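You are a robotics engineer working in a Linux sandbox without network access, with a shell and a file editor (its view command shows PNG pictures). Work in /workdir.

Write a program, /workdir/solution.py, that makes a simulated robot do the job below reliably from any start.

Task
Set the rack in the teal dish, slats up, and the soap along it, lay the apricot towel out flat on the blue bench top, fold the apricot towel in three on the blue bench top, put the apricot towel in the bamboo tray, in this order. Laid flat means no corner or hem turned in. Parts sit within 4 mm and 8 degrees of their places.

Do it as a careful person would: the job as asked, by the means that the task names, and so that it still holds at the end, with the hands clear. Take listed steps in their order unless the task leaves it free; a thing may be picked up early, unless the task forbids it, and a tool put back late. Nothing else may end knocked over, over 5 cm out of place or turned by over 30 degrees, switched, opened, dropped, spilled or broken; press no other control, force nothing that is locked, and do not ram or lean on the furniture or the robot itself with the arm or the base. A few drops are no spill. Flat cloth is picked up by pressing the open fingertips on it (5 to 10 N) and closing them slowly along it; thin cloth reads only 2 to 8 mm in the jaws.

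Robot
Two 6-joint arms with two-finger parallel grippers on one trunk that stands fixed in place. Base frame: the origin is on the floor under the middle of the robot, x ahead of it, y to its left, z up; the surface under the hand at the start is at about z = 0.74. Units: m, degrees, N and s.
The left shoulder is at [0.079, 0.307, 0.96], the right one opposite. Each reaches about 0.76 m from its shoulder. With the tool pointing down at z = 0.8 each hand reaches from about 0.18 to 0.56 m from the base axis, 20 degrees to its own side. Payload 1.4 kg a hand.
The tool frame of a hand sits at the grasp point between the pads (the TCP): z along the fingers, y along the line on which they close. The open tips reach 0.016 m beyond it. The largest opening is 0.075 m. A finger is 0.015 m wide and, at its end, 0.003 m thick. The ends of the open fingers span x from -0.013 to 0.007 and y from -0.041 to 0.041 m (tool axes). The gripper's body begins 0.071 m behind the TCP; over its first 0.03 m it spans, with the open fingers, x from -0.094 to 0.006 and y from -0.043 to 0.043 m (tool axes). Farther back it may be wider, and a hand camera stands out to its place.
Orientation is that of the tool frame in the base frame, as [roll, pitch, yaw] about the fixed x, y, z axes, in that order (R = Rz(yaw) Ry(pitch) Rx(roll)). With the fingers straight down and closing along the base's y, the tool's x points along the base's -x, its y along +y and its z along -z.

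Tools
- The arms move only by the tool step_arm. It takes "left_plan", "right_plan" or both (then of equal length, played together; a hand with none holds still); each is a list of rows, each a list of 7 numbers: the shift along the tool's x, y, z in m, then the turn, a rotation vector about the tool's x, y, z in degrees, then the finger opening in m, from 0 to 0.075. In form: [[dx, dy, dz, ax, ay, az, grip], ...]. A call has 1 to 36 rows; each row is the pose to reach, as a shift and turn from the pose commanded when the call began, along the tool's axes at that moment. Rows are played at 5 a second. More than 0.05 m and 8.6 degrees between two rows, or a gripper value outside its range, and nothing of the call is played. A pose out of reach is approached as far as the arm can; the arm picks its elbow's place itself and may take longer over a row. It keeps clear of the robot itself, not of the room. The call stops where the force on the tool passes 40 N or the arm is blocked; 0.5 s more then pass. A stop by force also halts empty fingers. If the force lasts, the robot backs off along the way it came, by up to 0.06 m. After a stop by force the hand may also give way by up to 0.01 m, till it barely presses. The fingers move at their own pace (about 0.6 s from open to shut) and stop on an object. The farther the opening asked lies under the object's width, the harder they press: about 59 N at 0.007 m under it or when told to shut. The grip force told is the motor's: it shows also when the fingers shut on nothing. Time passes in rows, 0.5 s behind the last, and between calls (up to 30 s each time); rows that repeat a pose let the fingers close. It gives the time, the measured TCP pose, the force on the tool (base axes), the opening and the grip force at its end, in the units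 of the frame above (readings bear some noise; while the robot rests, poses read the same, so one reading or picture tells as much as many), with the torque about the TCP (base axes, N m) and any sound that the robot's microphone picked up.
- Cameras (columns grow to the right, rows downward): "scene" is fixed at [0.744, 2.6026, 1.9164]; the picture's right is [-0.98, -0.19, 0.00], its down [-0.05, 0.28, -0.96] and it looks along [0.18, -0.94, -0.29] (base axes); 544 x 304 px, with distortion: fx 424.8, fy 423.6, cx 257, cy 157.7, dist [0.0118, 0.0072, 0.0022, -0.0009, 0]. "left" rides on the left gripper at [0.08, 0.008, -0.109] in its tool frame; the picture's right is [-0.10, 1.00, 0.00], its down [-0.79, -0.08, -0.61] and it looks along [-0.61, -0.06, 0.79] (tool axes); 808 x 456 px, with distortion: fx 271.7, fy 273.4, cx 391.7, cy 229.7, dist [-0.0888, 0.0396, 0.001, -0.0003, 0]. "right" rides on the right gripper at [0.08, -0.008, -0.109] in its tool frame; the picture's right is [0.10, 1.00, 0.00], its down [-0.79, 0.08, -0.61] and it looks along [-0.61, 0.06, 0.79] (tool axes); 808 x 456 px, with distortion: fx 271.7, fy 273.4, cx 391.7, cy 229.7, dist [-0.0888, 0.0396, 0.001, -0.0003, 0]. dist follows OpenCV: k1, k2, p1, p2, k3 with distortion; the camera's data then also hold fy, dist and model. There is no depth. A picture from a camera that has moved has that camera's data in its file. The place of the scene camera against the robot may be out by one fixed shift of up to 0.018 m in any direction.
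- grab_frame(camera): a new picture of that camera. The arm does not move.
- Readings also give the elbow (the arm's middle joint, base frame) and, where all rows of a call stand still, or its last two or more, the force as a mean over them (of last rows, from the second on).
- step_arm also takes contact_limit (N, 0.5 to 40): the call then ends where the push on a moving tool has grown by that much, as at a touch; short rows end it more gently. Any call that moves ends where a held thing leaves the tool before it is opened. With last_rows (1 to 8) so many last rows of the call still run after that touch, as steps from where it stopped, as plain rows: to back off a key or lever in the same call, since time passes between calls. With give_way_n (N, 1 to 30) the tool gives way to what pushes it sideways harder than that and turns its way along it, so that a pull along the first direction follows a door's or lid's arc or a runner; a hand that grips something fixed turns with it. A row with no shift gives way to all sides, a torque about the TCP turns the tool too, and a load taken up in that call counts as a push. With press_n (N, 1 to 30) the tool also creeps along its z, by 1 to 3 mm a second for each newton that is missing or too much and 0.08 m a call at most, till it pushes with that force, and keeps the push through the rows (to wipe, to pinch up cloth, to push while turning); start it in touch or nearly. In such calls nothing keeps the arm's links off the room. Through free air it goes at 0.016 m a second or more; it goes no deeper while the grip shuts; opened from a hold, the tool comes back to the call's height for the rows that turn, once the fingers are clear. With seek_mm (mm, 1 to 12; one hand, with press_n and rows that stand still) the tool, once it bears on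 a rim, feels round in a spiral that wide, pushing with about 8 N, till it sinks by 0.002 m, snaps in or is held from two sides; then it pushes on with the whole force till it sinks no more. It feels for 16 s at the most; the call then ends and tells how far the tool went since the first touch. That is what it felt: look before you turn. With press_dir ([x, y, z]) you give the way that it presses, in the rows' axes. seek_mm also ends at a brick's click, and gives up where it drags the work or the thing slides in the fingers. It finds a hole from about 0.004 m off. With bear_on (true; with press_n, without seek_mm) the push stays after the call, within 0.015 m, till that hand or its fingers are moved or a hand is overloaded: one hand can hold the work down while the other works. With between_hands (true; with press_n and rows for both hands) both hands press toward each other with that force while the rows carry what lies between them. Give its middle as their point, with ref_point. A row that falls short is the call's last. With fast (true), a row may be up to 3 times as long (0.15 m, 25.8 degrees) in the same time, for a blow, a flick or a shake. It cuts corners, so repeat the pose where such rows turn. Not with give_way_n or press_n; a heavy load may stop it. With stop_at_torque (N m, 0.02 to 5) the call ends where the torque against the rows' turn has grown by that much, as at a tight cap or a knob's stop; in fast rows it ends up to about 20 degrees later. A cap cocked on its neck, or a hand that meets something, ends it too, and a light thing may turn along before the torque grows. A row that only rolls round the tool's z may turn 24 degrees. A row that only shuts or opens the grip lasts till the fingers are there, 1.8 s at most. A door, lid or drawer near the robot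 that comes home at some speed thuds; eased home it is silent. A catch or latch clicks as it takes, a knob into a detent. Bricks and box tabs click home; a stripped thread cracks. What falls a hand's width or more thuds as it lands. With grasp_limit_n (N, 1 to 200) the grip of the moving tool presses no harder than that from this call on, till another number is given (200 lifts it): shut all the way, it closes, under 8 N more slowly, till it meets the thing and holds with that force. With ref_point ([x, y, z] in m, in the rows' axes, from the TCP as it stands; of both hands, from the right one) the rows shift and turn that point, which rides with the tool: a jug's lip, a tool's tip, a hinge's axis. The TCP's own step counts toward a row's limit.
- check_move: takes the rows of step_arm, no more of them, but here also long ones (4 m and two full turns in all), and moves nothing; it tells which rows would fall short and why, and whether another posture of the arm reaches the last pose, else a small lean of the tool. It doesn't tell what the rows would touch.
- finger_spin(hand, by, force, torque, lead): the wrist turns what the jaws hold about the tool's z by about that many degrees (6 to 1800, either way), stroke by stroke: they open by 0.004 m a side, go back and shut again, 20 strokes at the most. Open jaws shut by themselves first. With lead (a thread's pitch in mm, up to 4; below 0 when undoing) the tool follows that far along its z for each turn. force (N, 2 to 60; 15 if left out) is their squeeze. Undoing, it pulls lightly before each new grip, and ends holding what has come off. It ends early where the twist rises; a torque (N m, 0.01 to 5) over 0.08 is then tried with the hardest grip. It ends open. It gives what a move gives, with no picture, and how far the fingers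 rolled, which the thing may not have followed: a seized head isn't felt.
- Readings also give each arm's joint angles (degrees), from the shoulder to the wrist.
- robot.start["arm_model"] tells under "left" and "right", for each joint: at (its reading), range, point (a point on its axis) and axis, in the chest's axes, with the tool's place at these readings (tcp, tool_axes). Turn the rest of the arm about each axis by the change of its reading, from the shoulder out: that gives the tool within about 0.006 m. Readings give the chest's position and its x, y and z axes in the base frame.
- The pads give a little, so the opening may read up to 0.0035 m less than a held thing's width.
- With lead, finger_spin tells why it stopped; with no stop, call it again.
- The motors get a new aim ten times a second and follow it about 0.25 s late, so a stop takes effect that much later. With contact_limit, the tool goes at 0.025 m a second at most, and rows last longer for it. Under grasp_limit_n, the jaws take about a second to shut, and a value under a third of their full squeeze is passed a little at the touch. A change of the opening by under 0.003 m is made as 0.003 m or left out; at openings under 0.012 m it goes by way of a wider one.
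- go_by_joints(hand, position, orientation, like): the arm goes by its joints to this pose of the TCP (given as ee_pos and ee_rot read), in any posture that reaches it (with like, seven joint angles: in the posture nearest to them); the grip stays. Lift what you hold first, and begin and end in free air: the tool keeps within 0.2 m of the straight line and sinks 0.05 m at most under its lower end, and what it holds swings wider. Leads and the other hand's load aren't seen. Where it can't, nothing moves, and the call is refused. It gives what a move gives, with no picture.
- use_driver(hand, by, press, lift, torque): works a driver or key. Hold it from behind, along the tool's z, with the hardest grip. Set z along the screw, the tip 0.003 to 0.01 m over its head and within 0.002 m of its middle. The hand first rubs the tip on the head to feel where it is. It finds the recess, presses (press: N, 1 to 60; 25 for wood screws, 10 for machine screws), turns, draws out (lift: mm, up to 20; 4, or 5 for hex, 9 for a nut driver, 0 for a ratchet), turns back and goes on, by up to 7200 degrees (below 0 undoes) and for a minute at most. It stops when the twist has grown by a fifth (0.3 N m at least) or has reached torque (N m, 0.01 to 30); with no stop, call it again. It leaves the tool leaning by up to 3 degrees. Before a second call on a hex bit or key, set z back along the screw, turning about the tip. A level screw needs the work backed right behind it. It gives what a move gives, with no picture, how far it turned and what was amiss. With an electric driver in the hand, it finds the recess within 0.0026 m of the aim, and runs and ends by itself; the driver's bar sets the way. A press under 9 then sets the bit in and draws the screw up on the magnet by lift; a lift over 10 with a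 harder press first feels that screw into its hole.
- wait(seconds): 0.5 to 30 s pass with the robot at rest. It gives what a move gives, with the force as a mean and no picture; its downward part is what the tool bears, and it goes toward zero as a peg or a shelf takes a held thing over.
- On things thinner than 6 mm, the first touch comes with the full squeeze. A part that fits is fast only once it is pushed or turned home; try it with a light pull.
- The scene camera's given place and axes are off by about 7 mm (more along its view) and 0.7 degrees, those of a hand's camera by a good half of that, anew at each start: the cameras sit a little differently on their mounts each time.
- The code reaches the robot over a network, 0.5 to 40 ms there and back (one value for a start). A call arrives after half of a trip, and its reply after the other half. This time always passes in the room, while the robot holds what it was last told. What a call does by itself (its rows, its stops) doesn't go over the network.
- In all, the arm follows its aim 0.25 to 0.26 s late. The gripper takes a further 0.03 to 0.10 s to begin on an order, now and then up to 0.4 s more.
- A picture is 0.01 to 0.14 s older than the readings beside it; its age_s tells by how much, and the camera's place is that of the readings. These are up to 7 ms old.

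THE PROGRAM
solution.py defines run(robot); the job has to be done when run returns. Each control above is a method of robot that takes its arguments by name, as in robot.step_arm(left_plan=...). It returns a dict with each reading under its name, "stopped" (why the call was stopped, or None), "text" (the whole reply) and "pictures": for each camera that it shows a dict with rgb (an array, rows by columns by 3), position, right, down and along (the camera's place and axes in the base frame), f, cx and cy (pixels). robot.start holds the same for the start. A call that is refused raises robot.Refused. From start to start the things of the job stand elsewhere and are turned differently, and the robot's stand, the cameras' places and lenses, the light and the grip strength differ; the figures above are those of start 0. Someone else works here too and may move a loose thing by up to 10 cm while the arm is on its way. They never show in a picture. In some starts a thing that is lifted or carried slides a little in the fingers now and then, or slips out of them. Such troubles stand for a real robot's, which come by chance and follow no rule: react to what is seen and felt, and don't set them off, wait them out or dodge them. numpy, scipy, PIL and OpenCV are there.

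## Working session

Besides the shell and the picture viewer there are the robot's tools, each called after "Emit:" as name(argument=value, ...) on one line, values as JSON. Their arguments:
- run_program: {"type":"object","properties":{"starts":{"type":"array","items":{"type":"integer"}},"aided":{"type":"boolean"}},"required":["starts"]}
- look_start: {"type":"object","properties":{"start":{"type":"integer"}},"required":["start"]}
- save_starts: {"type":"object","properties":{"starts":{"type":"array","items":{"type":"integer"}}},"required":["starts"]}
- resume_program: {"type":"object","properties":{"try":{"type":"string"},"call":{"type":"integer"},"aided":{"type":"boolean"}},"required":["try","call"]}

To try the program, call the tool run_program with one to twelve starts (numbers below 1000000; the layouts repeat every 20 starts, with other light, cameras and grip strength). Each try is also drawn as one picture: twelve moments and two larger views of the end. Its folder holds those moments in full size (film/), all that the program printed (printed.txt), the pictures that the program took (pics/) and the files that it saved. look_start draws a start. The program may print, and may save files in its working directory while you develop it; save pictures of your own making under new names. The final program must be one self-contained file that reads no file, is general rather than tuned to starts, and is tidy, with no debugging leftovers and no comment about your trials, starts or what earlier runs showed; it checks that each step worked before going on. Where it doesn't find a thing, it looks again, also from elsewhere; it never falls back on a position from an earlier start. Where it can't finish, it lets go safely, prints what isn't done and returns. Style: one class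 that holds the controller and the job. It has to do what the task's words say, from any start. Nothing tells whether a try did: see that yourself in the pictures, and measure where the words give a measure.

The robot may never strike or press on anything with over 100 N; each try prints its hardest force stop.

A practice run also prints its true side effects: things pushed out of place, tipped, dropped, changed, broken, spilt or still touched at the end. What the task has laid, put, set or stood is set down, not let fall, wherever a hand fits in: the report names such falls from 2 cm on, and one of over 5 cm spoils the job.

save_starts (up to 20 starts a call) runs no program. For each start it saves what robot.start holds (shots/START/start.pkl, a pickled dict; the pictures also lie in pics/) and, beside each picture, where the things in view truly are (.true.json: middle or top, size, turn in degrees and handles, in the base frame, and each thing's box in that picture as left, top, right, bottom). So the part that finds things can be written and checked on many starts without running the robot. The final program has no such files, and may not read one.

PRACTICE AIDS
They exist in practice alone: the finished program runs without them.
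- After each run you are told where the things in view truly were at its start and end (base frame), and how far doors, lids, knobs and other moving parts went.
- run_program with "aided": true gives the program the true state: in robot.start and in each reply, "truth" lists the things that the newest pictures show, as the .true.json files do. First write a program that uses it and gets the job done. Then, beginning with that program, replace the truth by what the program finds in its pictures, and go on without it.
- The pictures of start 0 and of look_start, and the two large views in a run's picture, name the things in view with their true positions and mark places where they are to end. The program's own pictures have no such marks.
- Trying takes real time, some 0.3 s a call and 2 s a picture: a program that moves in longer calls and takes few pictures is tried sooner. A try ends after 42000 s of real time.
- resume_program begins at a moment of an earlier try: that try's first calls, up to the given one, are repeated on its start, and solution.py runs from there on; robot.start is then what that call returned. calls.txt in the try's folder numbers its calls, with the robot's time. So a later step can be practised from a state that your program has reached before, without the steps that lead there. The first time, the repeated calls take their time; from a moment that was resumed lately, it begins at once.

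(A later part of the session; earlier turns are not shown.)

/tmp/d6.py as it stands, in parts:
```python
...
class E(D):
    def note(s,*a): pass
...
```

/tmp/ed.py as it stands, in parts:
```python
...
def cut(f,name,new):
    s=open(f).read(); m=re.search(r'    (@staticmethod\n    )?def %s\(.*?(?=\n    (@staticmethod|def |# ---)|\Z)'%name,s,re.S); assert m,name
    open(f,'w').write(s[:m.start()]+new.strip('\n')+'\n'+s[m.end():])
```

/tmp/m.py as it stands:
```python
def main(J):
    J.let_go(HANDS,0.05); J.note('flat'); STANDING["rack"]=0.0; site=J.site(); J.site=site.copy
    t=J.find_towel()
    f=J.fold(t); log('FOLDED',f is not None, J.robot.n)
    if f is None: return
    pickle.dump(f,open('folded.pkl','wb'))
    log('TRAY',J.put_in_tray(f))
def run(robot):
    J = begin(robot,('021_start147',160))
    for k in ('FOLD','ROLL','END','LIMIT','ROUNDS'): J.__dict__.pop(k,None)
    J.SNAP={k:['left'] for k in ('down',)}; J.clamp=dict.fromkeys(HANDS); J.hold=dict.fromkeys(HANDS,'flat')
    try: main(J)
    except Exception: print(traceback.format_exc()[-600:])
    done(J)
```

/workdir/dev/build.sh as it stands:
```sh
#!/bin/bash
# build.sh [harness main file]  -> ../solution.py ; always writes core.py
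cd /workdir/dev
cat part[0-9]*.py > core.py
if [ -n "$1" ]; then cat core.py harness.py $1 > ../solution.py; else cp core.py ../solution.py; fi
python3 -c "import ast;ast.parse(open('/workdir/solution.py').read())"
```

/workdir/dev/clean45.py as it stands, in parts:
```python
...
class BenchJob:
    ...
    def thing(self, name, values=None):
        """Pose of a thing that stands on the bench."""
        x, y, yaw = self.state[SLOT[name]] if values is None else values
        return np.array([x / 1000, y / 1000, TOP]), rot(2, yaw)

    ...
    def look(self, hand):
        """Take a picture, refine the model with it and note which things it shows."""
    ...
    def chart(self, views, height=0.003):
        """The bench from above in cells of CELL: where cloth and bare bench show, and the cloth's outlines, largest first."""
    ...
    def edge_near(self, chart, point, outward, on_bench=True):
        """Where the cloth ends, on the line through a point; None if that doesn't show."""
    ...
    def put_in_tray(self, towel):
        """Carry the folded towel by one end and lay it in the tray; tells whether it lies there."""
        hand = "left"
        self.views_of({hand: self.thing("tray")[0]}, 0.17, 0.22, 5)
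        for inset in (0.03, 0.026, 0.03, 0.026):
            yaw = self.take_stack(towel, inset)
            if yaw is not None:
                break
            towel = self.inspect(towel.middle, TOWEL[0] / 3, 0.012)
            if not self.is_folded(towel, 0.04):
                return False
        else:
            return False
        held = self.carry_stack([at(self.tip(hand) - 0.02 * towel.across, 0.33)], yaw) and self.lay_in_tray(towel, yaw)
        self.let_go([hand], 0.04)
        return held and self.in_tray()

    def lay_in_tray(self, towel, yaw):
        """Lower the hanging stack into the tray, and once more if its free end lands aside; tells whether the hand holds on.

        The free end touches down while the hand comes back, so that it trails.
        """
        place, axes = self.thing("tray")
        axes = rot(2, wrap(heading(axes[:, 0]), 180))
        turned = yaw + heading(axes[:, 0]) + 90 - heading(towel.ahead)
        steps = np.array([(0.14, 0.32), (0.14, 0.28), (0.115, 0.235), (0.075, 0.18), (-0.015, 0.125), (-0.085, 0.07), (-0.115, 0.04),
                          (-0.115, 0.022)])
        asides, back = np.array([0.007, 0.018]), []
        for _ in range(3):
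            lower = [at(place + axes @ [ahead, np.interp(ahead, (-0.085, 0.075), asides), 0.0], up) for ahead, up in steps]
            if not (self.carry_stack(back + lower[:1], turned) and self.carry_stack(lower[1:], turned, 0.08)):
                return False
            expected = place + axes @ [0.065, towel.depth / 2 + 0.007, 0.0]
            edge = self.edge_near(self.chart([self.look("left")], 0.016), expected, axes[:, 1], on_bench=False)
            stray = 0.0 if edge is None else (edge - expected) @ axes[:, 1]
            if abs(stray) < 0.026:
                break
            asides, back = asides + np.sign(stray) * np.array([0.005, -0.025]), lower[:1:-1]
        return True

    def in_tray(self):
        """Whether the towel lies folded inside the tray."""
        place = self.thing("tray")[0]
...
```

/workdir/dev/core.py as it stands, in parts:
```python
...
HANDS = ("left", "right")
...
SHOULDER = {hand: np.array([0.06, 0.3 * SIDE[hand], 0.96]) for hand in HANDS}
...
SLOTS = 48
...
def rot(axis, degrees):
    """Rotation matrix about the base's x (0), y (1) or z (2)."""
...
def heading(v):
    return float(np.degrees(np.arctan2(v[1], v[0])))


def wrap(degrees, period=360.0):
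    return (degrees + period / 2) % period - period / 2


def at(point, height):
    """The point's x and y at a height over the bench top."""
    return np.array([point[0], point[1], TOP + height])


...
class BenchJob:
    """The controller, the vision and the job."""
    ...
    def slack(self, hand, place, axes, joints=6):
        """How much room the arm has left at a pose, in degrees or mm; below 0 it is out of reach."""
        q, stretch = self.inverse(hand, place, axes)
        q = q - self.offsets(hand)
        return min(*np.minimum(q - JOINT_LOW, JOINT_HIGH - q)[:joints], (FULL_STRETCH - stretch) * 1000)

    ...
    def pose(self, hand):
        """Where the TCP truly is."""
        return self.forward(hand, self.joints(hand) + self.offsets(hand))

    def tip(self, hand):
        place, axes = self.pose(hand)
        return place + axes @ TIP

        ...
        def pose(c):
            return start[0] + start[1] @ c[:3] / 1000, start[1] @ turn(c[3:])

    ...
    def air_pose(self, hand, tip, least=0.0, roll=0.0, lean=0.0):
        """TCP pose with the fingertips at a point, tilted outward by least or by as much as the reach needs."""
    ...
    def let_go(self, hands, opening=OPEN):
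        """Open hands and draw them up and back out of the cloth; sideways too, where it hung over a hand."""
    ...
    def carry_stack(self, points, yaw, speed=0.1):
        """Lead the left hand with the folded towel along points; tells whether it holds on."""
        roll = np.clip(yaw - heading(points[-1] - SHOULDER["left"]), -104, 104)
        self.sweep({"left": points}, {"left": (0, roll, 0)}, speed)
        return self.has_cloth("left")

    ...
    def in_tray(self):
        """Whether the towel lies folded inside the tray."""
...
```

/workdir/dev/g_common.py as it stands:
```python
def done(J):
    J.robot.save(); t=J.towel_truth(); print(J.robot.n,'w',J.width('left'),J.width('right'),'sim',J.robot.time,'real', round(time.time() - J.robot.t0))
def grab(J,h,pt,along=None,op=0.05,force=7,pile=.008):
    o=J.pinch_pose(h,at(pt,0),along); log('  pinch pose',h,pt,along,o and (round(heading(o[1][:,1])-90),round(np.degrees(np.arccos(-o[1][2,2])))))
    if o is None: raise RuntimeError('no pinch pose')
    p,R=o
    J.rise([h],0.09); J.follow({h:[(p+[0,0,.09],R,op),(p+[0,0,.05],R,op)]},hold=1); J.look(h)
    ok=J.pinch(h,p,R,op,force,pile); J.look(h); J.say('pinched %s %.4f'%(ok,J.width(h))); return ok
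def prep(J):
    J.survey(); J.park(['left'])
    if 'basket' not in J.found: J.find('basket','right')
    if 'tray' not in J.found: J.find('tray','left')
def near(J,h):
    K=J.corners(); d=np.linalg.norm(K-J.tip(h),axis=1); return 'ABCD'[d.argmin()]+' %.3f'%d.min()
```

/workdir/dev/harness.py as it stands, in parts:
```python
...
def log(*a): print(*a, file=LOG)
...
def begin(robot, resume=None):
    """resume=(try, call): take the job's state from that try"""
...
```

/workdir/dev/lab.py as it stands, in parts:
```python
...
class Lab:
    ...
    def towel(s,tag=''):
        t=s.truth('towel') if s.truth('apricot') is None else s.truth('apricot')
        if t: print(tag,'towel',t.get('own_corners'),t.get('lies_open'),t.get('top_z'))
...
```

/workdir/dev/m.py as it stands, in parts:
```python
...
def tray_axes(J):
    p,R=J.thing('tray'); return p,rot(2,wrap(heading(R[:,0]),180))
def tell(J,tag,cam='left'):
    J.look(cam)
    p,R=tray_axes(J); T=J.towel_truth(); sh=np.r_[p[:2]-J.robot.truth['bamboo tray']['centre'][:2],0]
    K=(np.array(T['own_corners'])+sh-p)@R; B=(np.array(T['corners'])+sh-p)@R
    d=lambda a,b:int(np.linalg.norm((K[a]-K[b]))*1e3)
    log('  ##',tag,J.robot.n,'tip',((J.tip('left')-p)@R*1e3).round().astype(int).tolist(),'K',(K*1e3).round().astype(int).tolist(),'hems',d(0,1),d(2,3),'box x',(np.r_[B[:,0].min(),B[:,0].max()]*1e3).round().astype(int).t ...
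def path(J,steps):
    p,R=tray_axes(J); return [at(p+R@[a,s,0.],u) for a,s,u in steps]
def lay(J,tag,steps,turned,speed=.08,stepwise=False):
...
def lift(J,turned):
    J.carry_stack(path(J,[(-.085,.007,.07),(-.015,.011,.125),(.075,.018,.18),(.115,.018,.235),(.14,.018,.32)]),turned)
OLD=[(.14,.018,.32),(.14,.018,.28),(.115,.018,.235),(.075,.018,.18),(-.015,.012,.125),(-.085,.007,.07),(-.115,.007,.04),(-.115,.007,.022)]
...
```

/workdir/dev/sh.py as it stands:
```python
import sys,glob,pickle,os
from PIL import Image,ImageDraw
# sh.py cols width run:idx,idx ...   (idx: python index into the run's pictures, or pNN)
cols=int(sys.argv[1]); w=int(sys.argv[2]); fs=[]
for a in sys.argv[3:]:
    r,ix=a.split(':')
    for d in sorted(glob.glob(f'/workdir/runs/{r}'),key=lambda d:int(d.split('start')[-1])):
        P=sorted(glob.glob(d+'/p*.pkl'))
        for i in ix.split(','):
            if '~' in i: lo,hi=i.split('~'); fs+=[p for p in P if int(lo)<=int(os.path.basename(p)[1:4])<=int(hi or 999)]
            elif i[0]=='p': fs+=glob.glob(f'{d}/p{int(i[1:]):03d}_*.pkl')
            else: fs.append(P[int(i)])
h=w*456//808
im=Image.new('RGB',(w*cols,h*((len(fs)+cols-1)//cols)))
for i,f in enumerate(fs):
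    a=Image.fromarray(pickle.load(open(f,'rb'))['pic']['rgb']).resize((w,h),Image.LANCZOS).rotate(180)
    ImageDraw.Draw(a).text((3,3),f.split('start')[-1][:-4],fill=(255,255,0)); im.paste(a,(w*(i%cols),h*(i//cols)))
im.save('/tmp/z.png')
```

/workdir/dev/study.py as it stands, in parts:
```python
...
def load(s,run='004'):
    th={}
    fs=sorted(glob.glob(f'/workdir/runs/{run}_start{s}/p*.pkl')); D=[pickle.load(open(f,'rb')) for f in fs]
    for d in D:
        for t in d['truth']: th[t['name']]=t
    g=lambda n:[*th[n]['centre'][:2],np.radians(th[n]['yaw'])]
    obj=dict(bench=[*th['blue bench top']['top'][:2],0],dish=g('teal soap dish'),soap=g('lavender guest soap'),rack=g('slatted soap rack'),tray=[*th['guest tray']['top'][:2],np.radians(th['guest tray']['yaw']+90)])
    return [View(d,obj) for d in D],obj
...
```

```bash
cd /workdir/dev; ls ../runs | tail -3; grep -E "##|yaw|tray \[" ../runs/047_start504/log.txt; cat ../runs/047_start504/printed.txt; python3 sh.py 4 480 '047_start504:270~'
```

```text
045_start536
045_start539
047_start504
yaw -15.710486375970277
tray [0.41 0.4  0.74] -4.63718004560242 83.6523335784273
  ## up 272 tip [163, -415, 331] K [[137, -433, 98], [95, -391, 333], [227, -390, 358], [276, -436, 107]] hems 242 259 box x [88, 276] y [-499, -391] top 378 0.1 w 0.0098
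  ## side 275 tip [144, 10, 314] K [[127, -108, 119], [98, -36, 339], [102, 64, 283], [129, 26, 59]] hems 233 228 box x [102, 176] y [-108, 64] top 352 0.1 w 0.0091
  ## drag 277 tip [235, 11, 313] K [[236, -89, 112], [186, -34, 326], [191, 62, 277], [235, 45, 58]] hems 226 224 box x [186, 292] y [-89, 80] top 346 0.1 w 0.0091
  ## drag 279 tip [246, 10, 256] K [[227, -91, 57], [198, -34, 272], [201, 61, 223], [220, 38, 17]] hems 224 208 box x [201, 304] y [-91, 78] top 290 0.11 w 0.0091
  ## drag 281 tip [205, 10, 236] K [[217, -85, 34], [160, -34, 259], [161, 60, 202], [218, 22, 7]] hems 237 206 box x [160, 292] y [-85, 79] top 272 0.13 w 0.009
  ## drag 283 tip [138, 9, 216] K [[197, -74, 20], [102, -37, 248], [91, 61, 182], [213, 7, 7]] hems 249 219 box x [102, 259] y [-73, 69] top 260 0.17 w 0.0088
  ## drag 285 tip [75, 9, 183] K [[174, -75, 5], [48, -36, 222], [30, 64, 149], [229, 6, 20]] hems 253 244 box x [30, 243] y [-72, 64] top 231 0.21 w 0.0086
  ## drag 287 tip [-15, 9, 127] K [[147, -91, 8], [-36, -39, 168], [-65, 62, 100], [157, 46, 8]] hems 248 240 box x [-65, 147] y [-91, 68] top 177 0.24 w 0.0086
  ## drag 289 tip [-86, 8, 75] K [[106, -97, 9], [-108, -39, 116], [-124, 67, 38], [134, 35, 8]] hems 246 261 box x [-124, 118] y [-97, 67] top 125 0.29 w 0.0086
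  ## drag 291 tip [-115, 9, 44] K [[86, -97, 8], [-138, -36, 85], [-141, 75, 10], [120, 30, 8]] hems 244 265 box x [-141, 105] y [-97, 75] top 94 0.31 w 0.0086
  ## drag 293 tip [-119, 5, 21] K [[86, -97, 8], [-143, -37, 65], [-142, 76, 8], [119, 30, 8]] hems 243 264 box x [-143, 105] y [-97, 76] top 72 0.32 w 0.0086
  ## DOWN 294 tip [-121, 7, 22] K [[86, -97, 8], [-142, -37, 65], [-142, 76, 8], [119, 30, 8]] hems 243 264 box x [-142, 105] y [-97, 76] top 72 0.32 w 0.0086
  ## old 297 tip [137, 18, 317] K [[138, -86, 114], [96, -30, 336], [94, 70, 284], [137, 34, 55]] hems 232 235 box x [94, 168] y [-86, 76] top 351 0.1 w 0.0083
  ## old 299 tip [146, 19, 283] K [[143, -87, 80], [104, -28, 305], [102, 75, 250], [144, 33, 20]] hems 235 237 box x [102, 174] y [-87, 79] top 318 0.09 w 0.0085
  ## old 301 tip [123, 20, 239] K [[119, -92, 38], [87, -27, 268], [85, 77, 205], [141, 28, 8]] hems 241 210 box x [85, 174] y [-92, 77] top 280 0.11 w 0.0085
  ## old 303 tip [79, 18, 180] K [[140, -102, 25], [52, -29, 216], [42, 77, 147], [139, 28, 7]] hems 222 177 box x [42, 156] y [-102, 77] top 225 0.15 w 0.0083
  ## old 305 tip [-18, 10, 123] K [[140, -101, 25], [-38, -38, 160], [-58, 67, 91], [137, 28, 8]] hems 231 215 box x [-58, 151] y [-101, 67] top 170 0.25 w 0.0083
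  ## old 307 tip [-89, 5, 70] K [[106, -103, 28], [-109, -43, 109], [-117, 66, 31], [142, 22, 8]] hems 237 263 box x [-117, 120] y [-103, 66] top 119 0.31 w 0.0083
  ## old 309 tip [-117, 5, 40] K [[86, -105, 26], [-139, -42, 79], [-133, 70, 8], [126, 17, 8]] hems 239 264 box x [-139, 106] y [-105, 70] top 88 0.32 w 0.0083
  ## old 311 tip [-118, 4, 22] K [[85, -105, 26], [-143, -38, 62], [-133, 71, 8], [126, 17, 8]] hems 240 264 box x [-143, 106] y [-105, 71] top 72 0.33 w 0.0083
  ## DOWN 312 tip [-119, 5, 22] K [[85, -105, 26], [-143, -38, 62], [-133, 71, 8], [126, 18, 8]] hems 240 264 box x [-143, 106] y [-105, 71] top 72 0.33 w 0.0083
```

View /tmp/z.png

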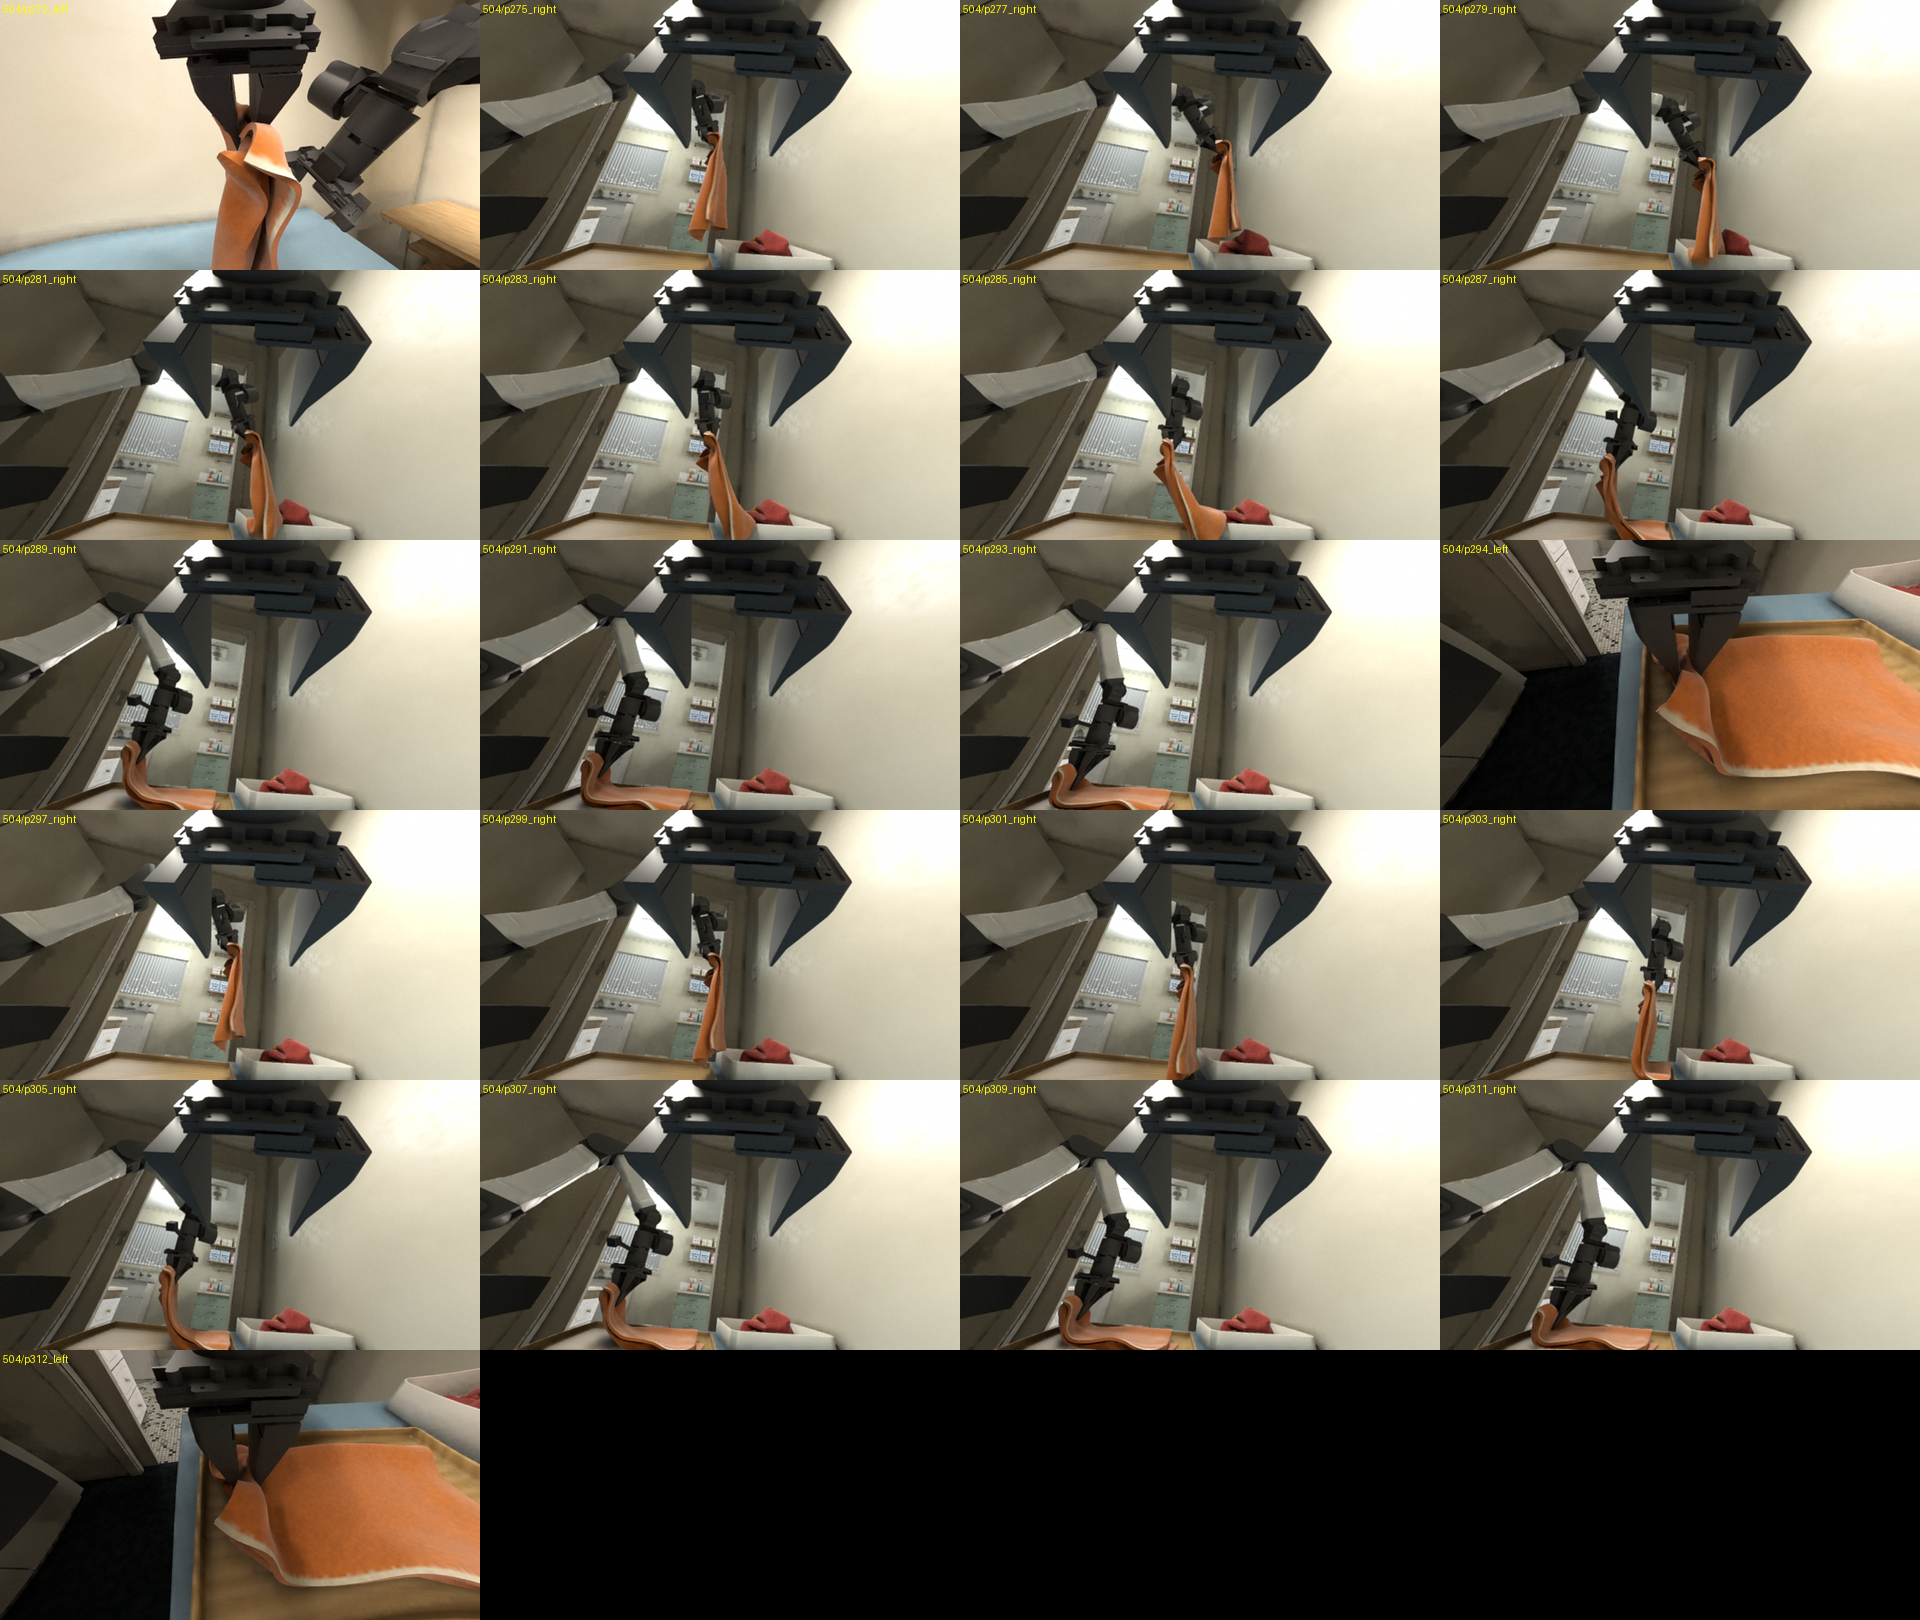

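```bash
cd /workdir/dev; cat >> lay_common.py <<'E'
TAIL=[(-.085,.007,.07),(-.115,.007,.04),(-.115,.007,.022)]
VAR=dict(old=(OLD,.08),
 slow=(OLD,.04),
 shallow=([(.15,.018,.32),(.15,.018,.275),(.11,.018,.25),(.05,.016,.2),(-.025,.012,.13)]+TAIL,.08),
 rim=([(.19,.018,.32),(.19,.018,.27),(.13,.018,.24),(.06,.016,.19),(-.02,.012,.13)]+TAIL,.08),
 drag=([(.23,.018,.32),(.23,.018,.27),(.14,.018,.23),(.07,.016,.185),(-.015,.012,.125)]+TAIL,.08),
 deep=([(.15,.018,.32),(.15,.018,.24),(.12,.018,.2),(.075,.018,.17),(-.015,.012,.125)]+TAIL,.08))
E
cat > lay_main.py <<'E'
def run(robot):
    J=begin(robot,resume=('044_start504',270))
    J.reading.update(robot.start)
    try:
        ahead=rot(2,-14)[:,0]; across=rot(2,-14)[:,1]
        yaw=wrap(heading(J.pose('left')[1][:,1])-90); log('yaw',yaw)
        J.carry_stack([at(J.tip('left')-.02*across,.33)],yaw)
        p,R=tray_axes(J); turned=yaw+heading(R[:,0])+90-heading(ahead); log('tray',p,heading(R[:,0]),turned)
        for k in ('old','slow','shallow','rim','drag','deep','old','shallow','rim'):
            lay(J,k,VAR[k][0],turned,VAR[k][1]); lift(J,turned)
    except Exception: print(traceback.format_exc()[-900:])
E
cat g_common.py lay_common.py lay_main.py > m.py; ./build.sh m.py
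```

```text
(no output)
```

Emit:
resume_program(try="044_start504", call=270, aided=true)

```text
start 504: the program ran to its end; ended at 637 s after 38 calls; force stops 0; side effects: apricot towel is still touched; picture: runs/048_start504/film.png
truly, at the start (base frame, m): teal soap dish middle [0.328, -0.144, 0.748], turned 9.0 degrees; slatted soap rack middle [0.308, -0.255, 0.751], turned -71.0 degrees; lavender guest soap middle [0.298, -0.041, 0.752], turned 63.0 degrees; apricot towel middle [0.363, -0.432, 0.76], its own corners [[0.274, -0.334, 0.769], [0.267, -0.515, 0.747], [0.443, -0.531, 0.782], [0.457, -0.342, 0.747]], 31% lying open; blue bench top top [0.578, 0.02, 0.74], turned -90.0 degrees; guest tray top [0.419, 0.403, 0.745], turned -95.0 degrees; towel basket middle [0.365, -0.432, 0.757], turned -92.0 degrees
truly, at the end (base frame, m): teal soap dish middle [0.328, -0.144, 0.748], turned 9.0 degrees; slatted soap rack middle [0.329, -0.144, 0.755], turned 10.0 degrees; lavender guest soap middle [0.33, -0.145, 0.778], turned 9.0 degrees; apricot towel middle [0.556, 0.403, 0.932], its own corners [[0.536, 0.309, 0.835], [0.506, 0.377, 1.053], [0.495, 0.439, 0.986], [0.553, 0.436, 0.77]], 11% lying open; blue bench top top [0.578, 0.02, 0.74], turned -90.0 degrees; guest tray top [0.419, 0.403, 0.745], turned -95.0 degrees; bamboo tray middle [0.419, 0.403, 0.75], turned -95.0 degrees; small red t-shirt middle [0.77, 0.479, 0.774], its own corners (two of the hem, then the upper outer ends) [[0.781, 0.447, 0.752], [0.788, 0.472, 0.745], [0.858, 0.536, 0.745], [0.67, 0.454, 0.746]], the middle of its top edge [0.754, 0.523, 0.746], 22% lying open; dry washing basket middle [0.769, 0.478, 0.765], turned -91.0 degrees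; towel basket middle [0.365, -0.432, 0.757], turned -92.0 degrees
```

```bash
cd /workdir/dev; D=$(ls -d ../runs/* | tail -1); echo $D; grep -E "##" $D/log.txt; cat $D/printed.txt
```

```text
../runs/048_start504
  ## old DOWN 274 tip [-106, 0, 23] K [[101, -95, 14], [-129, -45, 63], [-144, 57, 9], [110, 34, 8]] hems 240 254 box x [-144, 118] y [-95, 62] top 73 0.31 w 0.009
  ## slow DOWN 279 tip [-92, 11, 23] K [[118, -78, 24], [-121, -32, 61], [-112, 80, 8], [121, 35, 8]] hems 245 237 box x [-121, 120] y [-78, 83] top 71 0.31 w 0.0085
  ## shallow DOWN 283 tip [-94, 13, 23] K [[110, -80, 15], [-125, -29, 58], [-118, 76, 8], [140, 25, 8]] hems 244 263 box x [-125, 118] y [-80, 85] top 69 0.32 w 0.0082
  ## rim DOWN 287 tip [-96, 12, 23] K [[103, -106, 28], [-130, -25, 57], [-118, 73, 8], [137, 39, 8]] hems 248 257 box x [-130, 127] y [-106, 73] top 68 0.33 w 0.0074
  ## drag DOWN 291 tip [-96, 12, 23] K [[108, -96, 8], [-130, -25, 56], [-113, 76, 8], [148, 40, 8]] hems 252 263 box x [-120, 148] y [-96, 76] top 67 0.34 w 0.0069
  ## deep DOWN 295 tip [-91, 12, 24] K [[114, -97, 8], [-126, -25, 57], [-123, 70, 8], [131, 52, 8]] hems 255 254 box x [-123, 129] y [-97, 70] top 68 0.33 w 0.0067
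  ## old DOWN 299 tip [-90, 12, 25] K [[123, -84, 25], [-121, -32, 59], [-116, 75, 8], [147, 45, 8]] hems 251 264 box x [-121, 128] y [-84, 82] top 70 0.33 w 0.0067
  ## shallow DOWN 303 tip [-95, 11, 24] K [[102, -95, 22], [-130, -24, 56], [-123, 71, 8], [138, 40, 8]] hems 244 262 box x [-127, 124] y [-95, 71] top 67 0.33 w 0.0067
  ## rim DOWN 307 tip [-95, 10, 24] K [[97, -109, 24], [-129, -23, 59], [-118, 70, 8], [141, 41, 8]] hems 244 261 box x [-121, 141] y [-109, 70] top 70 0.33 w 0.0066
```

```bash
cd /workdir; ls shots | tr '\n' ' '; ls shots/3 shots/3/pics; python3 - <<'E'
import json,glob,numpy as np
for s in range(20):
    T={}
    for f in glob.glob(f'/workdir/shots/{s}/**/*.true.json',recursive=True):
        d=json.load(open(f)); L=d if isinstance(d,list) else d.get('things',d.get('truth',d))
        for t in L: T[t['name']]=t
    tr=T.get('bamboo tray')
    if not tr: print(s,list(T)); continue
    c=np.array(tr['centre']); y=np.radians((tr['yaw']+90+90)%180-90); R=np.array([[np.cos(y),-np.sin(y)],[np.sin(y),np.cos(y)]])
    o=[]
    for n,t in T.items():
        p=t.get('centre') or t.get('top')
        if p is None or n in('bamboo tray','guest tray'): continue
        q=(np.array(p[:2])-c[:2])@R
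        if 0.1<q[0]<.55 and abs(q[1])<.3: o.append((n,q.round(3).tolist(),t.get('size')))
    print(s,c[:2],round(np.degrees(y)),o)
E
```

```text
0 1 10 11 12 13 14 15 16 17 18 19 2 3 4 5 508 509 510 511 512 513 514 515 516 517 518 519 523 525 526 527 529 531 532 533 534 535 536 539 6 7 8 9 shots/3:
pics
start.pkl

shots/3/pics:
000_left.json
000_left.png
000_left.true.json
000_right.json
000_right.png
000_right.true.json
000_scene.json
000_scene.png
000_scene.true.json
0 [0.472 0.482] -2 []
1 ['teal soap dish', 'slatted soap rack', 'lavender guest soap', 'apricot towel', 'blue bench top', 'guest tray', 'towel basket']
2 ['teal soap dish', 'slatted soap rack', 'lavender guest soap', 'apricot towel', 'blue bench top', 'guest tray', 'towel basket']
3 [0.423 0.463] -4 []
4 [0.419 0.403] -5 []
5 [0.528 0.512] -7 []
6 [0.435 0.388] 1 []
7 [0.542 0.451] 0 []
8 [0.53  0.359] 4 []
9 [0.474 0.36 ] -8 []
10 ['teal soap dish', 'slatted soap rack', 'lavender guest soap', 'apricot towel', 'blue bench top', 'guest tray', 'towel basket']
11 ['teal soap dish', 'slatted soap rack', 'lavender guest soap', 'apricot towel', 'blue bench top', 'guest tray', 'towel basket']
12 ['teal soap dish', 'slatted soap rack', 'lavender guest soap', 'apricot towel', 'blue bench top', 'guest tray', 'towel basket']
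13 ['teal soap dish', 'slatted soap rack', 'lavender guest soap', 'apricot towel', 'blue bench top', 'guest tray', 'towel basket']
14 ['teal soap dish', 'slatted soap rack', 'lavender guest soap', 'apricot towel', 'blue bench top', 'guest tray', 'towel basket']
15 ['teal soap dish', 'slatted soap rack', 'lavender guest soap', 'apricot towel', 'blue bench top', 'guest tray', 'towel basket']
16 [0.515 0.531] -3 []
17 ['teal soap dish', 'slatted soap rack', 'lavender guest soap', 'apricot towel', 'blue bench top', 'guest tray', 'towel basket']
18 ['teal soap dish', 'slatted soap rack', 'lavender guest soap', 'apricot towel', 'blue bench top', 'guest tray', 'towel basket']
19 [0.535 0.554] 4 []
```

```bash
cd /workdir; python3 - <<'E'
import json,glob,numpy as np,pickle,sys,os
sys.path.insert(0,'dev')
S={}
for d in sorted(glob.glob('/workdir/runs/*_start*'))[::-1]:
    s=int(d.split('start')[-1])%20
    if s in S and 'dry washing basket' in S[s]: continue
    P=sorted(glob.glob(d+'/p[0-9]*_left.pkl'))
    if not P: continue
    try: T=pickle.load(open(P[-1],'rb'))['truth']
    except Exception as e: continue
    S.setdefault(s,{}).update(T)
for s in sorted(S):
    T=S[s]; tr=T.get('bamboo tray')
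    if not tr: print(s,list(T)); continue
    c=np.array(tr['centre']); y=np.radians((tr['yaw']+90+90)%180-90); R=np.array([[np.cos(y),-np.sin(y)],[np.sin(y),np.cos(y)]])
    o=[]
    for n,t in T.items():
        p=t.get('centre') or t.get('top')
        if p is None or n in('bamboo tray','guest tray','apricot towel','blue bench top') or 'shirt' in n: continue
        q=(np.array(p[:2])-c[:2])@R
        if 0.1<q[0]<.6 and abs(q[1])<.35: o.append((n,q.round(3).tolist(),t.get('size')))
    print(s,c[:2],round(np.degrees(y)),o,T.get('dry washing basket',{}).get('centre'))
E
```

```text
0 [0.472 0.482] -2 [('dry washing basket', [0.349, 0.065], [0.23, 0.3, 0.05])] [0.823, 0.535, 0.765]
1 [0.433 0.551] -4 [('dry washing basket', [0.334, 0.109], [0.23, 0.3, 0.05])] [0.774, 0.636, 0.765]
2 [0.37  0.478] 5 [('dry washing basket', [0.347, -0.0], [0.23, 0.3, 0.05])] [0.716, 0.508, 0.765]
3 [0.423 0.463] -4 [('flush valve board', [0.189, -0.331], [0.64, 0.28, 0.037]), ('dry washing basket', [0.34, 0.136], [0.23, 0.3, 0.05]), ('tap board', [0.189, -0.331], [0.64, 0.28, 0.027])] [0.772, 0.575, 0.765]
4 [0.419 0.403] -5 [('dry washing basket', [0.342, 0.105], [0.23, 0.3, 0.05])] [0.769, 0.478, 0.765]
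5 [0.529 0.512] -7 [('dry washing basket', [0.326, 0.164], [0.23, 0.3, 0.05])] [0.873, 0.635, 0.765]
6 [0.435 0.388] 1 [('dry washing basket', [0.336, 0.068], [0.23, 0.3, 0.05])] [0.77, 0.462, 0.765]
7 [0.542 0.451] 0 [('dry washing basket', [0.331, 0.134], [0.23, 0.3, 0.05])] [0.873, 0.585, 0.765]
8 [0.53  0.359] 4 [('flush valve board', [0.134, -0.349], [0.64, 0.28, 0.037]), ('dry washing basket', [0.35, 0.075], [0.23, 0.3, 0.05])] [0.874, 0.458, 0.765]
9 [0.474 0.36 ] -8 [('flush valve board', [0.21, -0.314], [0.64, 0.28, 0.037]), ('dry washing basket', [0.333, 0.161], [0.23, 0.3, 0.05]), ('tap board', [0.21, -0.314], [0.64, 0.28, 0.027])] [0.826, 0.473, 0.765]
10 [0.465 0.474] 2 [('dry washing basket', [0.344, 0.056], [0.23, 0.3, 0.05])] [0.807, 0.542, 0.765]
11 [0.531 0.622] 1 [('dry washing basket', [0.345, 0.04], [0.23, 0.3, 0.05])] [0.875, 0.668, 0.765]
12 [0.426 0.503] 5 [('dry washing basket', [0.345, 0.013], [0.23, 0.3, 0.05])] [0.769, 0.546, 0.765]
13 [0.511 0.501] 1 [('flush valve board', [0.171, -0.334], [0.64, 0.28, 0.037]), ('dry washing basket', [0.345, 0.109], [0.23, 0.3, 0.05])] [0.854, 0.616, 0.765]
14 [0.379 0.476] -5 [('dry washing basket', [0.338, 0.089], [0.23, 0.3, 0.05])] [0.723, 0.535, 0.765]
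15 [0.523 0.386] 4 [('dry washing basket', [0.355, 0.058], [0.23, 0.3, 0.05])] [0.873, 0.469, 0.765]
16 [0.515 0.531] -3 [('dry washing basket', [0.345, 0.1], [0.23, 0.3, 0.05])] [0.865, 0.613, 0.765]
17 [0.472 0.47 ] -6 [('flush valve board', [0.202, -0.331], [0.64, 0.28, 0.037]), ('dry washing basket', [0.333, 0.148], [0.23, 0.3, 0.05]), ('tap board', [0.202, -0.331], [0.64, 0.28, 0.027])] [0.819, 0.582, 0.765]
18 [0.477 0.397] -5 [('dry washing basket', [0.337, 0.118], [0.23, 0.3, 0.05])] [0.823, 0.485, 0.765]
19 [0.535 0.554] 4 [] None
```

```bash
cd /workdir/dev; export PYTHONPATH=$PYTHONPATH:.:/tmp; cat /tmp/d6.py; cat ed.py; python3 - <<'E'
from ed import *
cut('part7_fold.py','lay_in_tray','''    def lay_in_tray(self, towel, yaw):
        """Lower the hanging stack into the tray, and once more if its free end lands aside; tells whether the hand holds on.

        The free end touches down at the far rim while the hand comes back, so that its corners trail and aren't turned in.
        """
        place, axes = self.thing("tray")
        axes = rot(2, wrap(heading(axes[:, 0]), 180))
        turned = yaw + heading(axes[:, 0]) + 90 - heading(towel.ahead)
        steps = np.array([(0.18, 0.32), (0.18, 0.275), (0.125, 0.24), (0.055, 0.19), (-0.025, 0.13), (-0.085, 0.07), (-0.11, 0.04),
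                          (-0.11, 0.022)])
        asides, back = np.array([0.007, 0.018]), []
        for _ in range(3):
            lower = [at(place + axes @ [ahead, np.interp(ahead, (-0.085, 0.075), asides), 0.0], up) for ahead, up in steps]
            legs = (back + lower[:1], 0.1), (lower[1:-2], 0.08), (lower[-2:], 0.08)
            if not all(self.carry_stack(points, turned, speed) for points, speed in legs):
                return False
            expected = place + axes @ [0.065, towel.depth / 2 + 0.007, 0.0]
            edge = self.edge_near(self.chart([self.look("left")], 0.016), expected, axes[:, 1], on_bench=False)
            stray = 0.0 if edge is None else (edge - expected) @ axes[:, 1]
            self.note("down", edge is not None, round(stray, 4), asides)
            if abs(stray) < 0.026:
                break
            asides, back = asides + np.sign(stray) * np.array([0.005, -0.025]), lower[:1:-1]
        return True
''')
E
./build.sh; grep -n "def lay_in_tray" -B3 -A28 part7_fold.py; cp clean45.py ../solution.py
```

```text
import sys; sys.path.insert(0,'/tmp')
from dry import *
class E(D):
    def note(s,*a): pass
    def chart(s,v,h=0): return SimpleNamespace(cloth=None)
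    def cells(s,*a): return np.zeros(3)
    def edge_near(s,c,p,o,on_bench=True): return p+(0 if on_bench else .02)*o
    def width(s,h): return .008
    def measure(s,c): return None
    def part_seen(s,v,n): return s.place_of(n)
for s in [int(a) for a in sys.argv[1:]] or range(20):
    J,T=layout(s,E); site=J.site(); side=-1 if site[1]>0 else 1
    stack=J.free_spot((TOWEL[0]/3+.02,TOWEL[1]+.02),-15*side,(.56,-.02*side)); a=rot(2,-15*side)
    print('layout',s,stack[:2],J.thing('tray')[0][:2],round(wrap(heading(J.thing('tray')[1][:,0]),180)))
    J.put_in_tray(SimpleNamespace(middle=stack,ahead=a[:,0],across=a[:,1],span=.282,depth=.155)); J.park(HANDS)
import re
def sub(f,a,b):
    s=open(f).read(); assert s.count(a)==1,(f,a,s.count(a)); open(f,'w').write(s.replace(a,b))
def cut(f,name,new):
    s=open(f).read(); m=re.search(r'    (@staticmethod\n    )?def %s\(.*?(?=\n    (@staticmethod|def |# ---)|\Z)'%name,s,re.S); assert m,name
    open(f,'w').write(s[:m.start()]+new.strip('\n')+'\n'+s[m.end():])
161-        self.let_go([hand], 0.04)
162-        return held and self.in_tray()
163-
164:    def lay_in_tray(self, towel, yaw):
165-        """Lower the hanging stack into the tray, and once more if its free end lands aside; tells whether the hand holds on.
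166-
167-        The free end touches down at the far rim while the hand comes back, so that its corners trail and aren't turned in.
168-        """
169-        place, axes = self.thing("tray")
170-        axes = rot(2, wrap(heading(axes[:, 0]), 180))
171-        turned = yaw + heading(axes[:, 0]) + 90 - heading(towel.ahead)
172-        steps = np.array([(0.18, 0.32), (0.18, 0.275), (0.125, 0.24), (0.055, 0.19), (-0.025, 0.13), (-0.085, 0.07), (-0.11, 0.04),
173-                          (-0.11, 0.022)])
174-        asides, back = np.array([0.007, 0.018]), []
175-        for _ in range(3):
176-            lower = [at(place + axes @ [ahead, np.interp(ahead, (-0.085, 0.075), asides), 0.0], up) for ahead, up in steps]
177-            legs = (back + lower[:1], 0.1), (lower[1:-2], 0.08), (lower[-2:], 0.08)
178-            if not all(self.carry_stack(points, turned, speed) for points, speed in legs):
179-                return False
180-            expected = place + axes @ [0.065, towel.depth / 2 + 0.007, 0.0]
181-            edge = self.edge_near(self.chart([self.look("left")], 0.016), expected, axes[:, 1], on_bench=False)
182-            stray = 0.0 if edge is None else (edge - expected) @ axes[:, 1]
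183-            self.note("down", edge is not None, round(stray, 4), asides)
184-            if abs(stray) < 0.026:
185-                break
186-            asides, back = asides + np.sign(stray) * np.array([0.005, -0.025]), lower[:1:-1]
187-        return True
188-
189-    def in_tray(self):
190-        """Whether the towel lies folded inside the tray."""
191-        place = self.thing("tray")[0]
192-        views = [view for back, aside in ((0.2, -0.04), (0.19, 0.05), (0.06, 0.0))
```

```bash
cd /workdir/dev; export PYTHONPATH=$PYTHONPATH:.:/tmp; cat > /tmp/r1.py <<'E'
from core import *
J=BenchJob.__new__(BenchJob); J.state=np.zeros(SLOTS); J.play={h:np.zeros(6) for h in HANDS}
for s,c,y in [(2,(.37,.478),5),(4,(.419,.403),-5),(0,(.472,.482),-2),(15,(.523,.386),4),(5,(.529,.512),-7),(7,(.542,.451),0),(16,(.515,.531),-3),(19,(.535,.554),4),(11,(.531,.622),1),(99,(.55,.63),8)]:
    o=[]
    for a,u in ((.14,.32),(.16,.32),(.18,.32),(.18,.275),(.125,.24),(.055,.19)):
        p=at(np.r_[c,0]+rot(2,y)@[a,.018,0],u); roll=np.clip(y+90-heading(p-SHOULDER['left']),-104,104)
        pl,R=J.air_pose('left',p,0,roll,0); o.append('%2d/%3d'%(np.degrees(np.arccos(-R[2,2])),J.slack('left',pl,R)))
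    print(s,c,*o)
E
python3 /tmp/r1.py; python3 /tmp/d6.py 2 11 19 | cut -c1-200 | head -70
```

```text
2 (0.37, 0.478) 26/ 10 29/ 10 33/ 11 27/ 11 14/ 10  1/ 10
4 (0.419, 0.403) 29/ 11 32/ 11 36/ 10 29/ 10 16/ 11  2/ 10
0 (0.472, 0.482) 43/ 10 46/ 12 49/ 10 44/ 11 30/ 10 12/ 10
15 (0.523, 0.386) 45/ 11 49/ 10 53/ 11 48/ 10 33/ 11 14/ 10
5 (0.529, 0.512) 55/ 10 58/ 10 62/ 11 57/ 11 43/ 10 26/ 11
7 (0.542, 0.451) 53/ 11 57/ 10 61/ 11 56/ 11 41/ 12 23/ 12
16 (0.515, 0.531) 54/ 10 58/ 10 62/ 11 56/ 10 42/ 10 25/ 10
19 (0.535, 0.554) 60/ 10 64/ 10 69/ 11 64/ 11 48/ 10 30/ 10
11 (0.531, 0.622) 67/ 10 72/ 10 77/ 10 72/ 10 56/ 11 38/ 11
99 (0.55, 0.63) 74/ 11 80/ 10 89/ 10 83/ 10 61/ 10 42/ 10
layout 2 [ 0.56 -0.02] [0.37  0.478] 5
layout 11 [0.62 0.05] [0.532 0.622] 1
layout 19 [0.62 0.02] [0.535 0.554] 4
```

```bash
cd /workdir/dev; cat > lay_main.py <<'E'
def run(robot):
    J=begin(robot,resume=('044_start504',270))
    J.reading.update(robot.start)
    try:
        a=rot(2,-14); towel=SimpleNamespace(ahead=a[:,0],across=a[:,1],depth=.164,span=.281)
        yaw=wrap(heading(J.pose('left')[1][:,1])-90); log('yaw',yaw)
        J.carry_stack([at(J.tip('left')-.02*towel.across,.33)],yaw)
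        log(J.lay_in_tray(towel,yaw)); tell(J,'DOWN'); J.let_go(['left'],.04); log(J.in_tray()); tell(J,'END')
    except Exception: print(traceback.format_exc()[-900:])
E
cat g_common.py lay_common.py lay_main.py > m.py; ./build.sh m.py
```

```text
(no output)
```

Emit:
resume_program(try="044_start504", call=270, aided=true)

```text
start 504: the program ran to its end; ended at 521 s after 15 calls; force stops 0; side effects: none; picture: runs/049_start504/film.png
truly, at the start (base frame, m): teal soap dish middle [0.328, -0.144, 0.748], turned 9.0 degrees; slatted soap rack middle [0.308, -0.255, 0.751], turned -71.0 degrees; lavender guest soap middle [0.298, -0.041, 0.752], turned 63.0 degrees; apricot towel middle [0.363, -0.432, 0.76], its own corners [[0.274, -0.334, 0.769], [0.267, -0.515, 0.747], [0.443, -0.531, 0.782], [0.457, -0.342, 0.747]], 31% lying open; blue bench top top [0.578, 0.02, 0.74], turned -90.0 degrees; guest tray top [0.419, 0.403, 0.745], turned -95.0 degrees; towel basket middle [0.365, -0.432, 0.757], turned -92.0 degrees
truly, at the end (base frame, m): teal soap dish middle [0.328, -0.144, 0.748], turned 9.0 degrees; slatted soap rack middle [0.329, -0.144, 0.755], turned 10.0 degrees; lavender guest soap middle [0.33, -0.145, 0.778], turned 9.0 degrees; apricot towel middle [0.391, 0.399, 0.756], its own corners [[0.501, 0.299, 0.748], [0.25, 0.357, 0.78], [0.282, 0.492, 0.748], [0.528, 0.429, 0.748]], 34% lying open; blue bench top top [0.578, 0.02, 0.74], turned -90.0 degrees; guest tray top [0.419, 0.403, 0.745], turned -95.0 degrees; bamboo tray middle [0.419, 0.403, 0.75], turned -95.0 degrees; towel basket middle [0.365, -0.432, 0.757], turned -92.0 degrees
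```

```bash
cd /workdir/dev; cp clean45.py ../solution.py; D=$(ls -d ../runs/* | tail -1); echo $D; cat $D/log.txt | cut -c1-260; cat $D/printed.txt; python3 sh.py 3 600 "$(basename $D):270~"
```

```text
../runs/049_start504
yaw -15.710450316368394
271 496.6 play_rows<sweep<carry_stack 15 L[ 0.536 -0.027  0.329] w0.0098 F[3.6, -2.4, 1.3] 
272 502.4 play_rows<sweep<carry_stack<<genexpr> 26 L[0.594 0.394 0.314] w0.0091 F[-0.4, 0.0, -0.2] 
273 508.5 play_rows<sweep<carry_stack<<genexpr> 28 L[0.335 0.407 0.068] w0.0088 F[0.6, -0.1, 0.8] 
274 510.7 play_rows<sweep<carry_stack<<genexpr> 8 L[0.299 0.413 0.023] w0.0088 F[0.7, 0.5, 1.7] 
275 look left ['tray']
  ## down 275 True -0.021 [0.007 0.018] LB64 [[489, 299, 8], [268, 376, 65], [267, 483, 9], [516, 429, 8]] box [[268, 376], [489, 299], [525, 441], [267, 483]] top 73 0.31
True
276 look left ['tray']
  ## DOWN 276 tip [-114, 8, 24] K [[91, -97, 8], [-136, -39, 64], [-146, 68, 9], [106, 35, 8]] hems 240 254 box x [-146, 114] y [-97, 68] top 73 0.31 w 0.0088
277 512.3 set_grip<let_go 3 L[0.293 0.415 0.021] w0.0398 F[-0.2, -0.5, 0.9] 
278 514.6 play_rows<sweep<let_go 9 L[0.26  0.43  0.122] w0.0398 F[-0.3, -0.1, -1.1] 
279 517.6 play_rows<views_of<in_tray 12 L[0.214 0.324 0.231] w0.0749 F[-0.9, 0.8, -1.3] 
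280 look left ['dish', 'tray']
281 518.9 play_rows<views_of<in_tray 3 L[0.234 0.375 0.23 ] w0.0749 F[-1.0, -0.8, -1.5] 
282 look left ['tray']
283 520.3 play_rows<views_of<in_tray 4 L[0.356 0.384 0.231] w0.0749 F[-2.2, 0.0, -0.4] 
284 look left ['tray']
  ## inspect 284 mid [0.391 0.398] yaw -14 span 0.149 depth 0.273 ext [0.285 0.155] area 0.0398 diag 0.303 flat False TRUE 0.34 top 46 diag 291 288 [[489, 299, 8], [238, 357, 40], [270, 492, 8], [516, 429, 8]] 
True
285 look left ['tray']
  ## END 285 tip [-53, -18, 230] K [[91, -96, 8], [-164, -61, 40], [-144, 77, 8], [106, 35, 8]] hems 259 253 box x [-164, 114] y [-96, 78] top 46 0.34 w 0.0749
```

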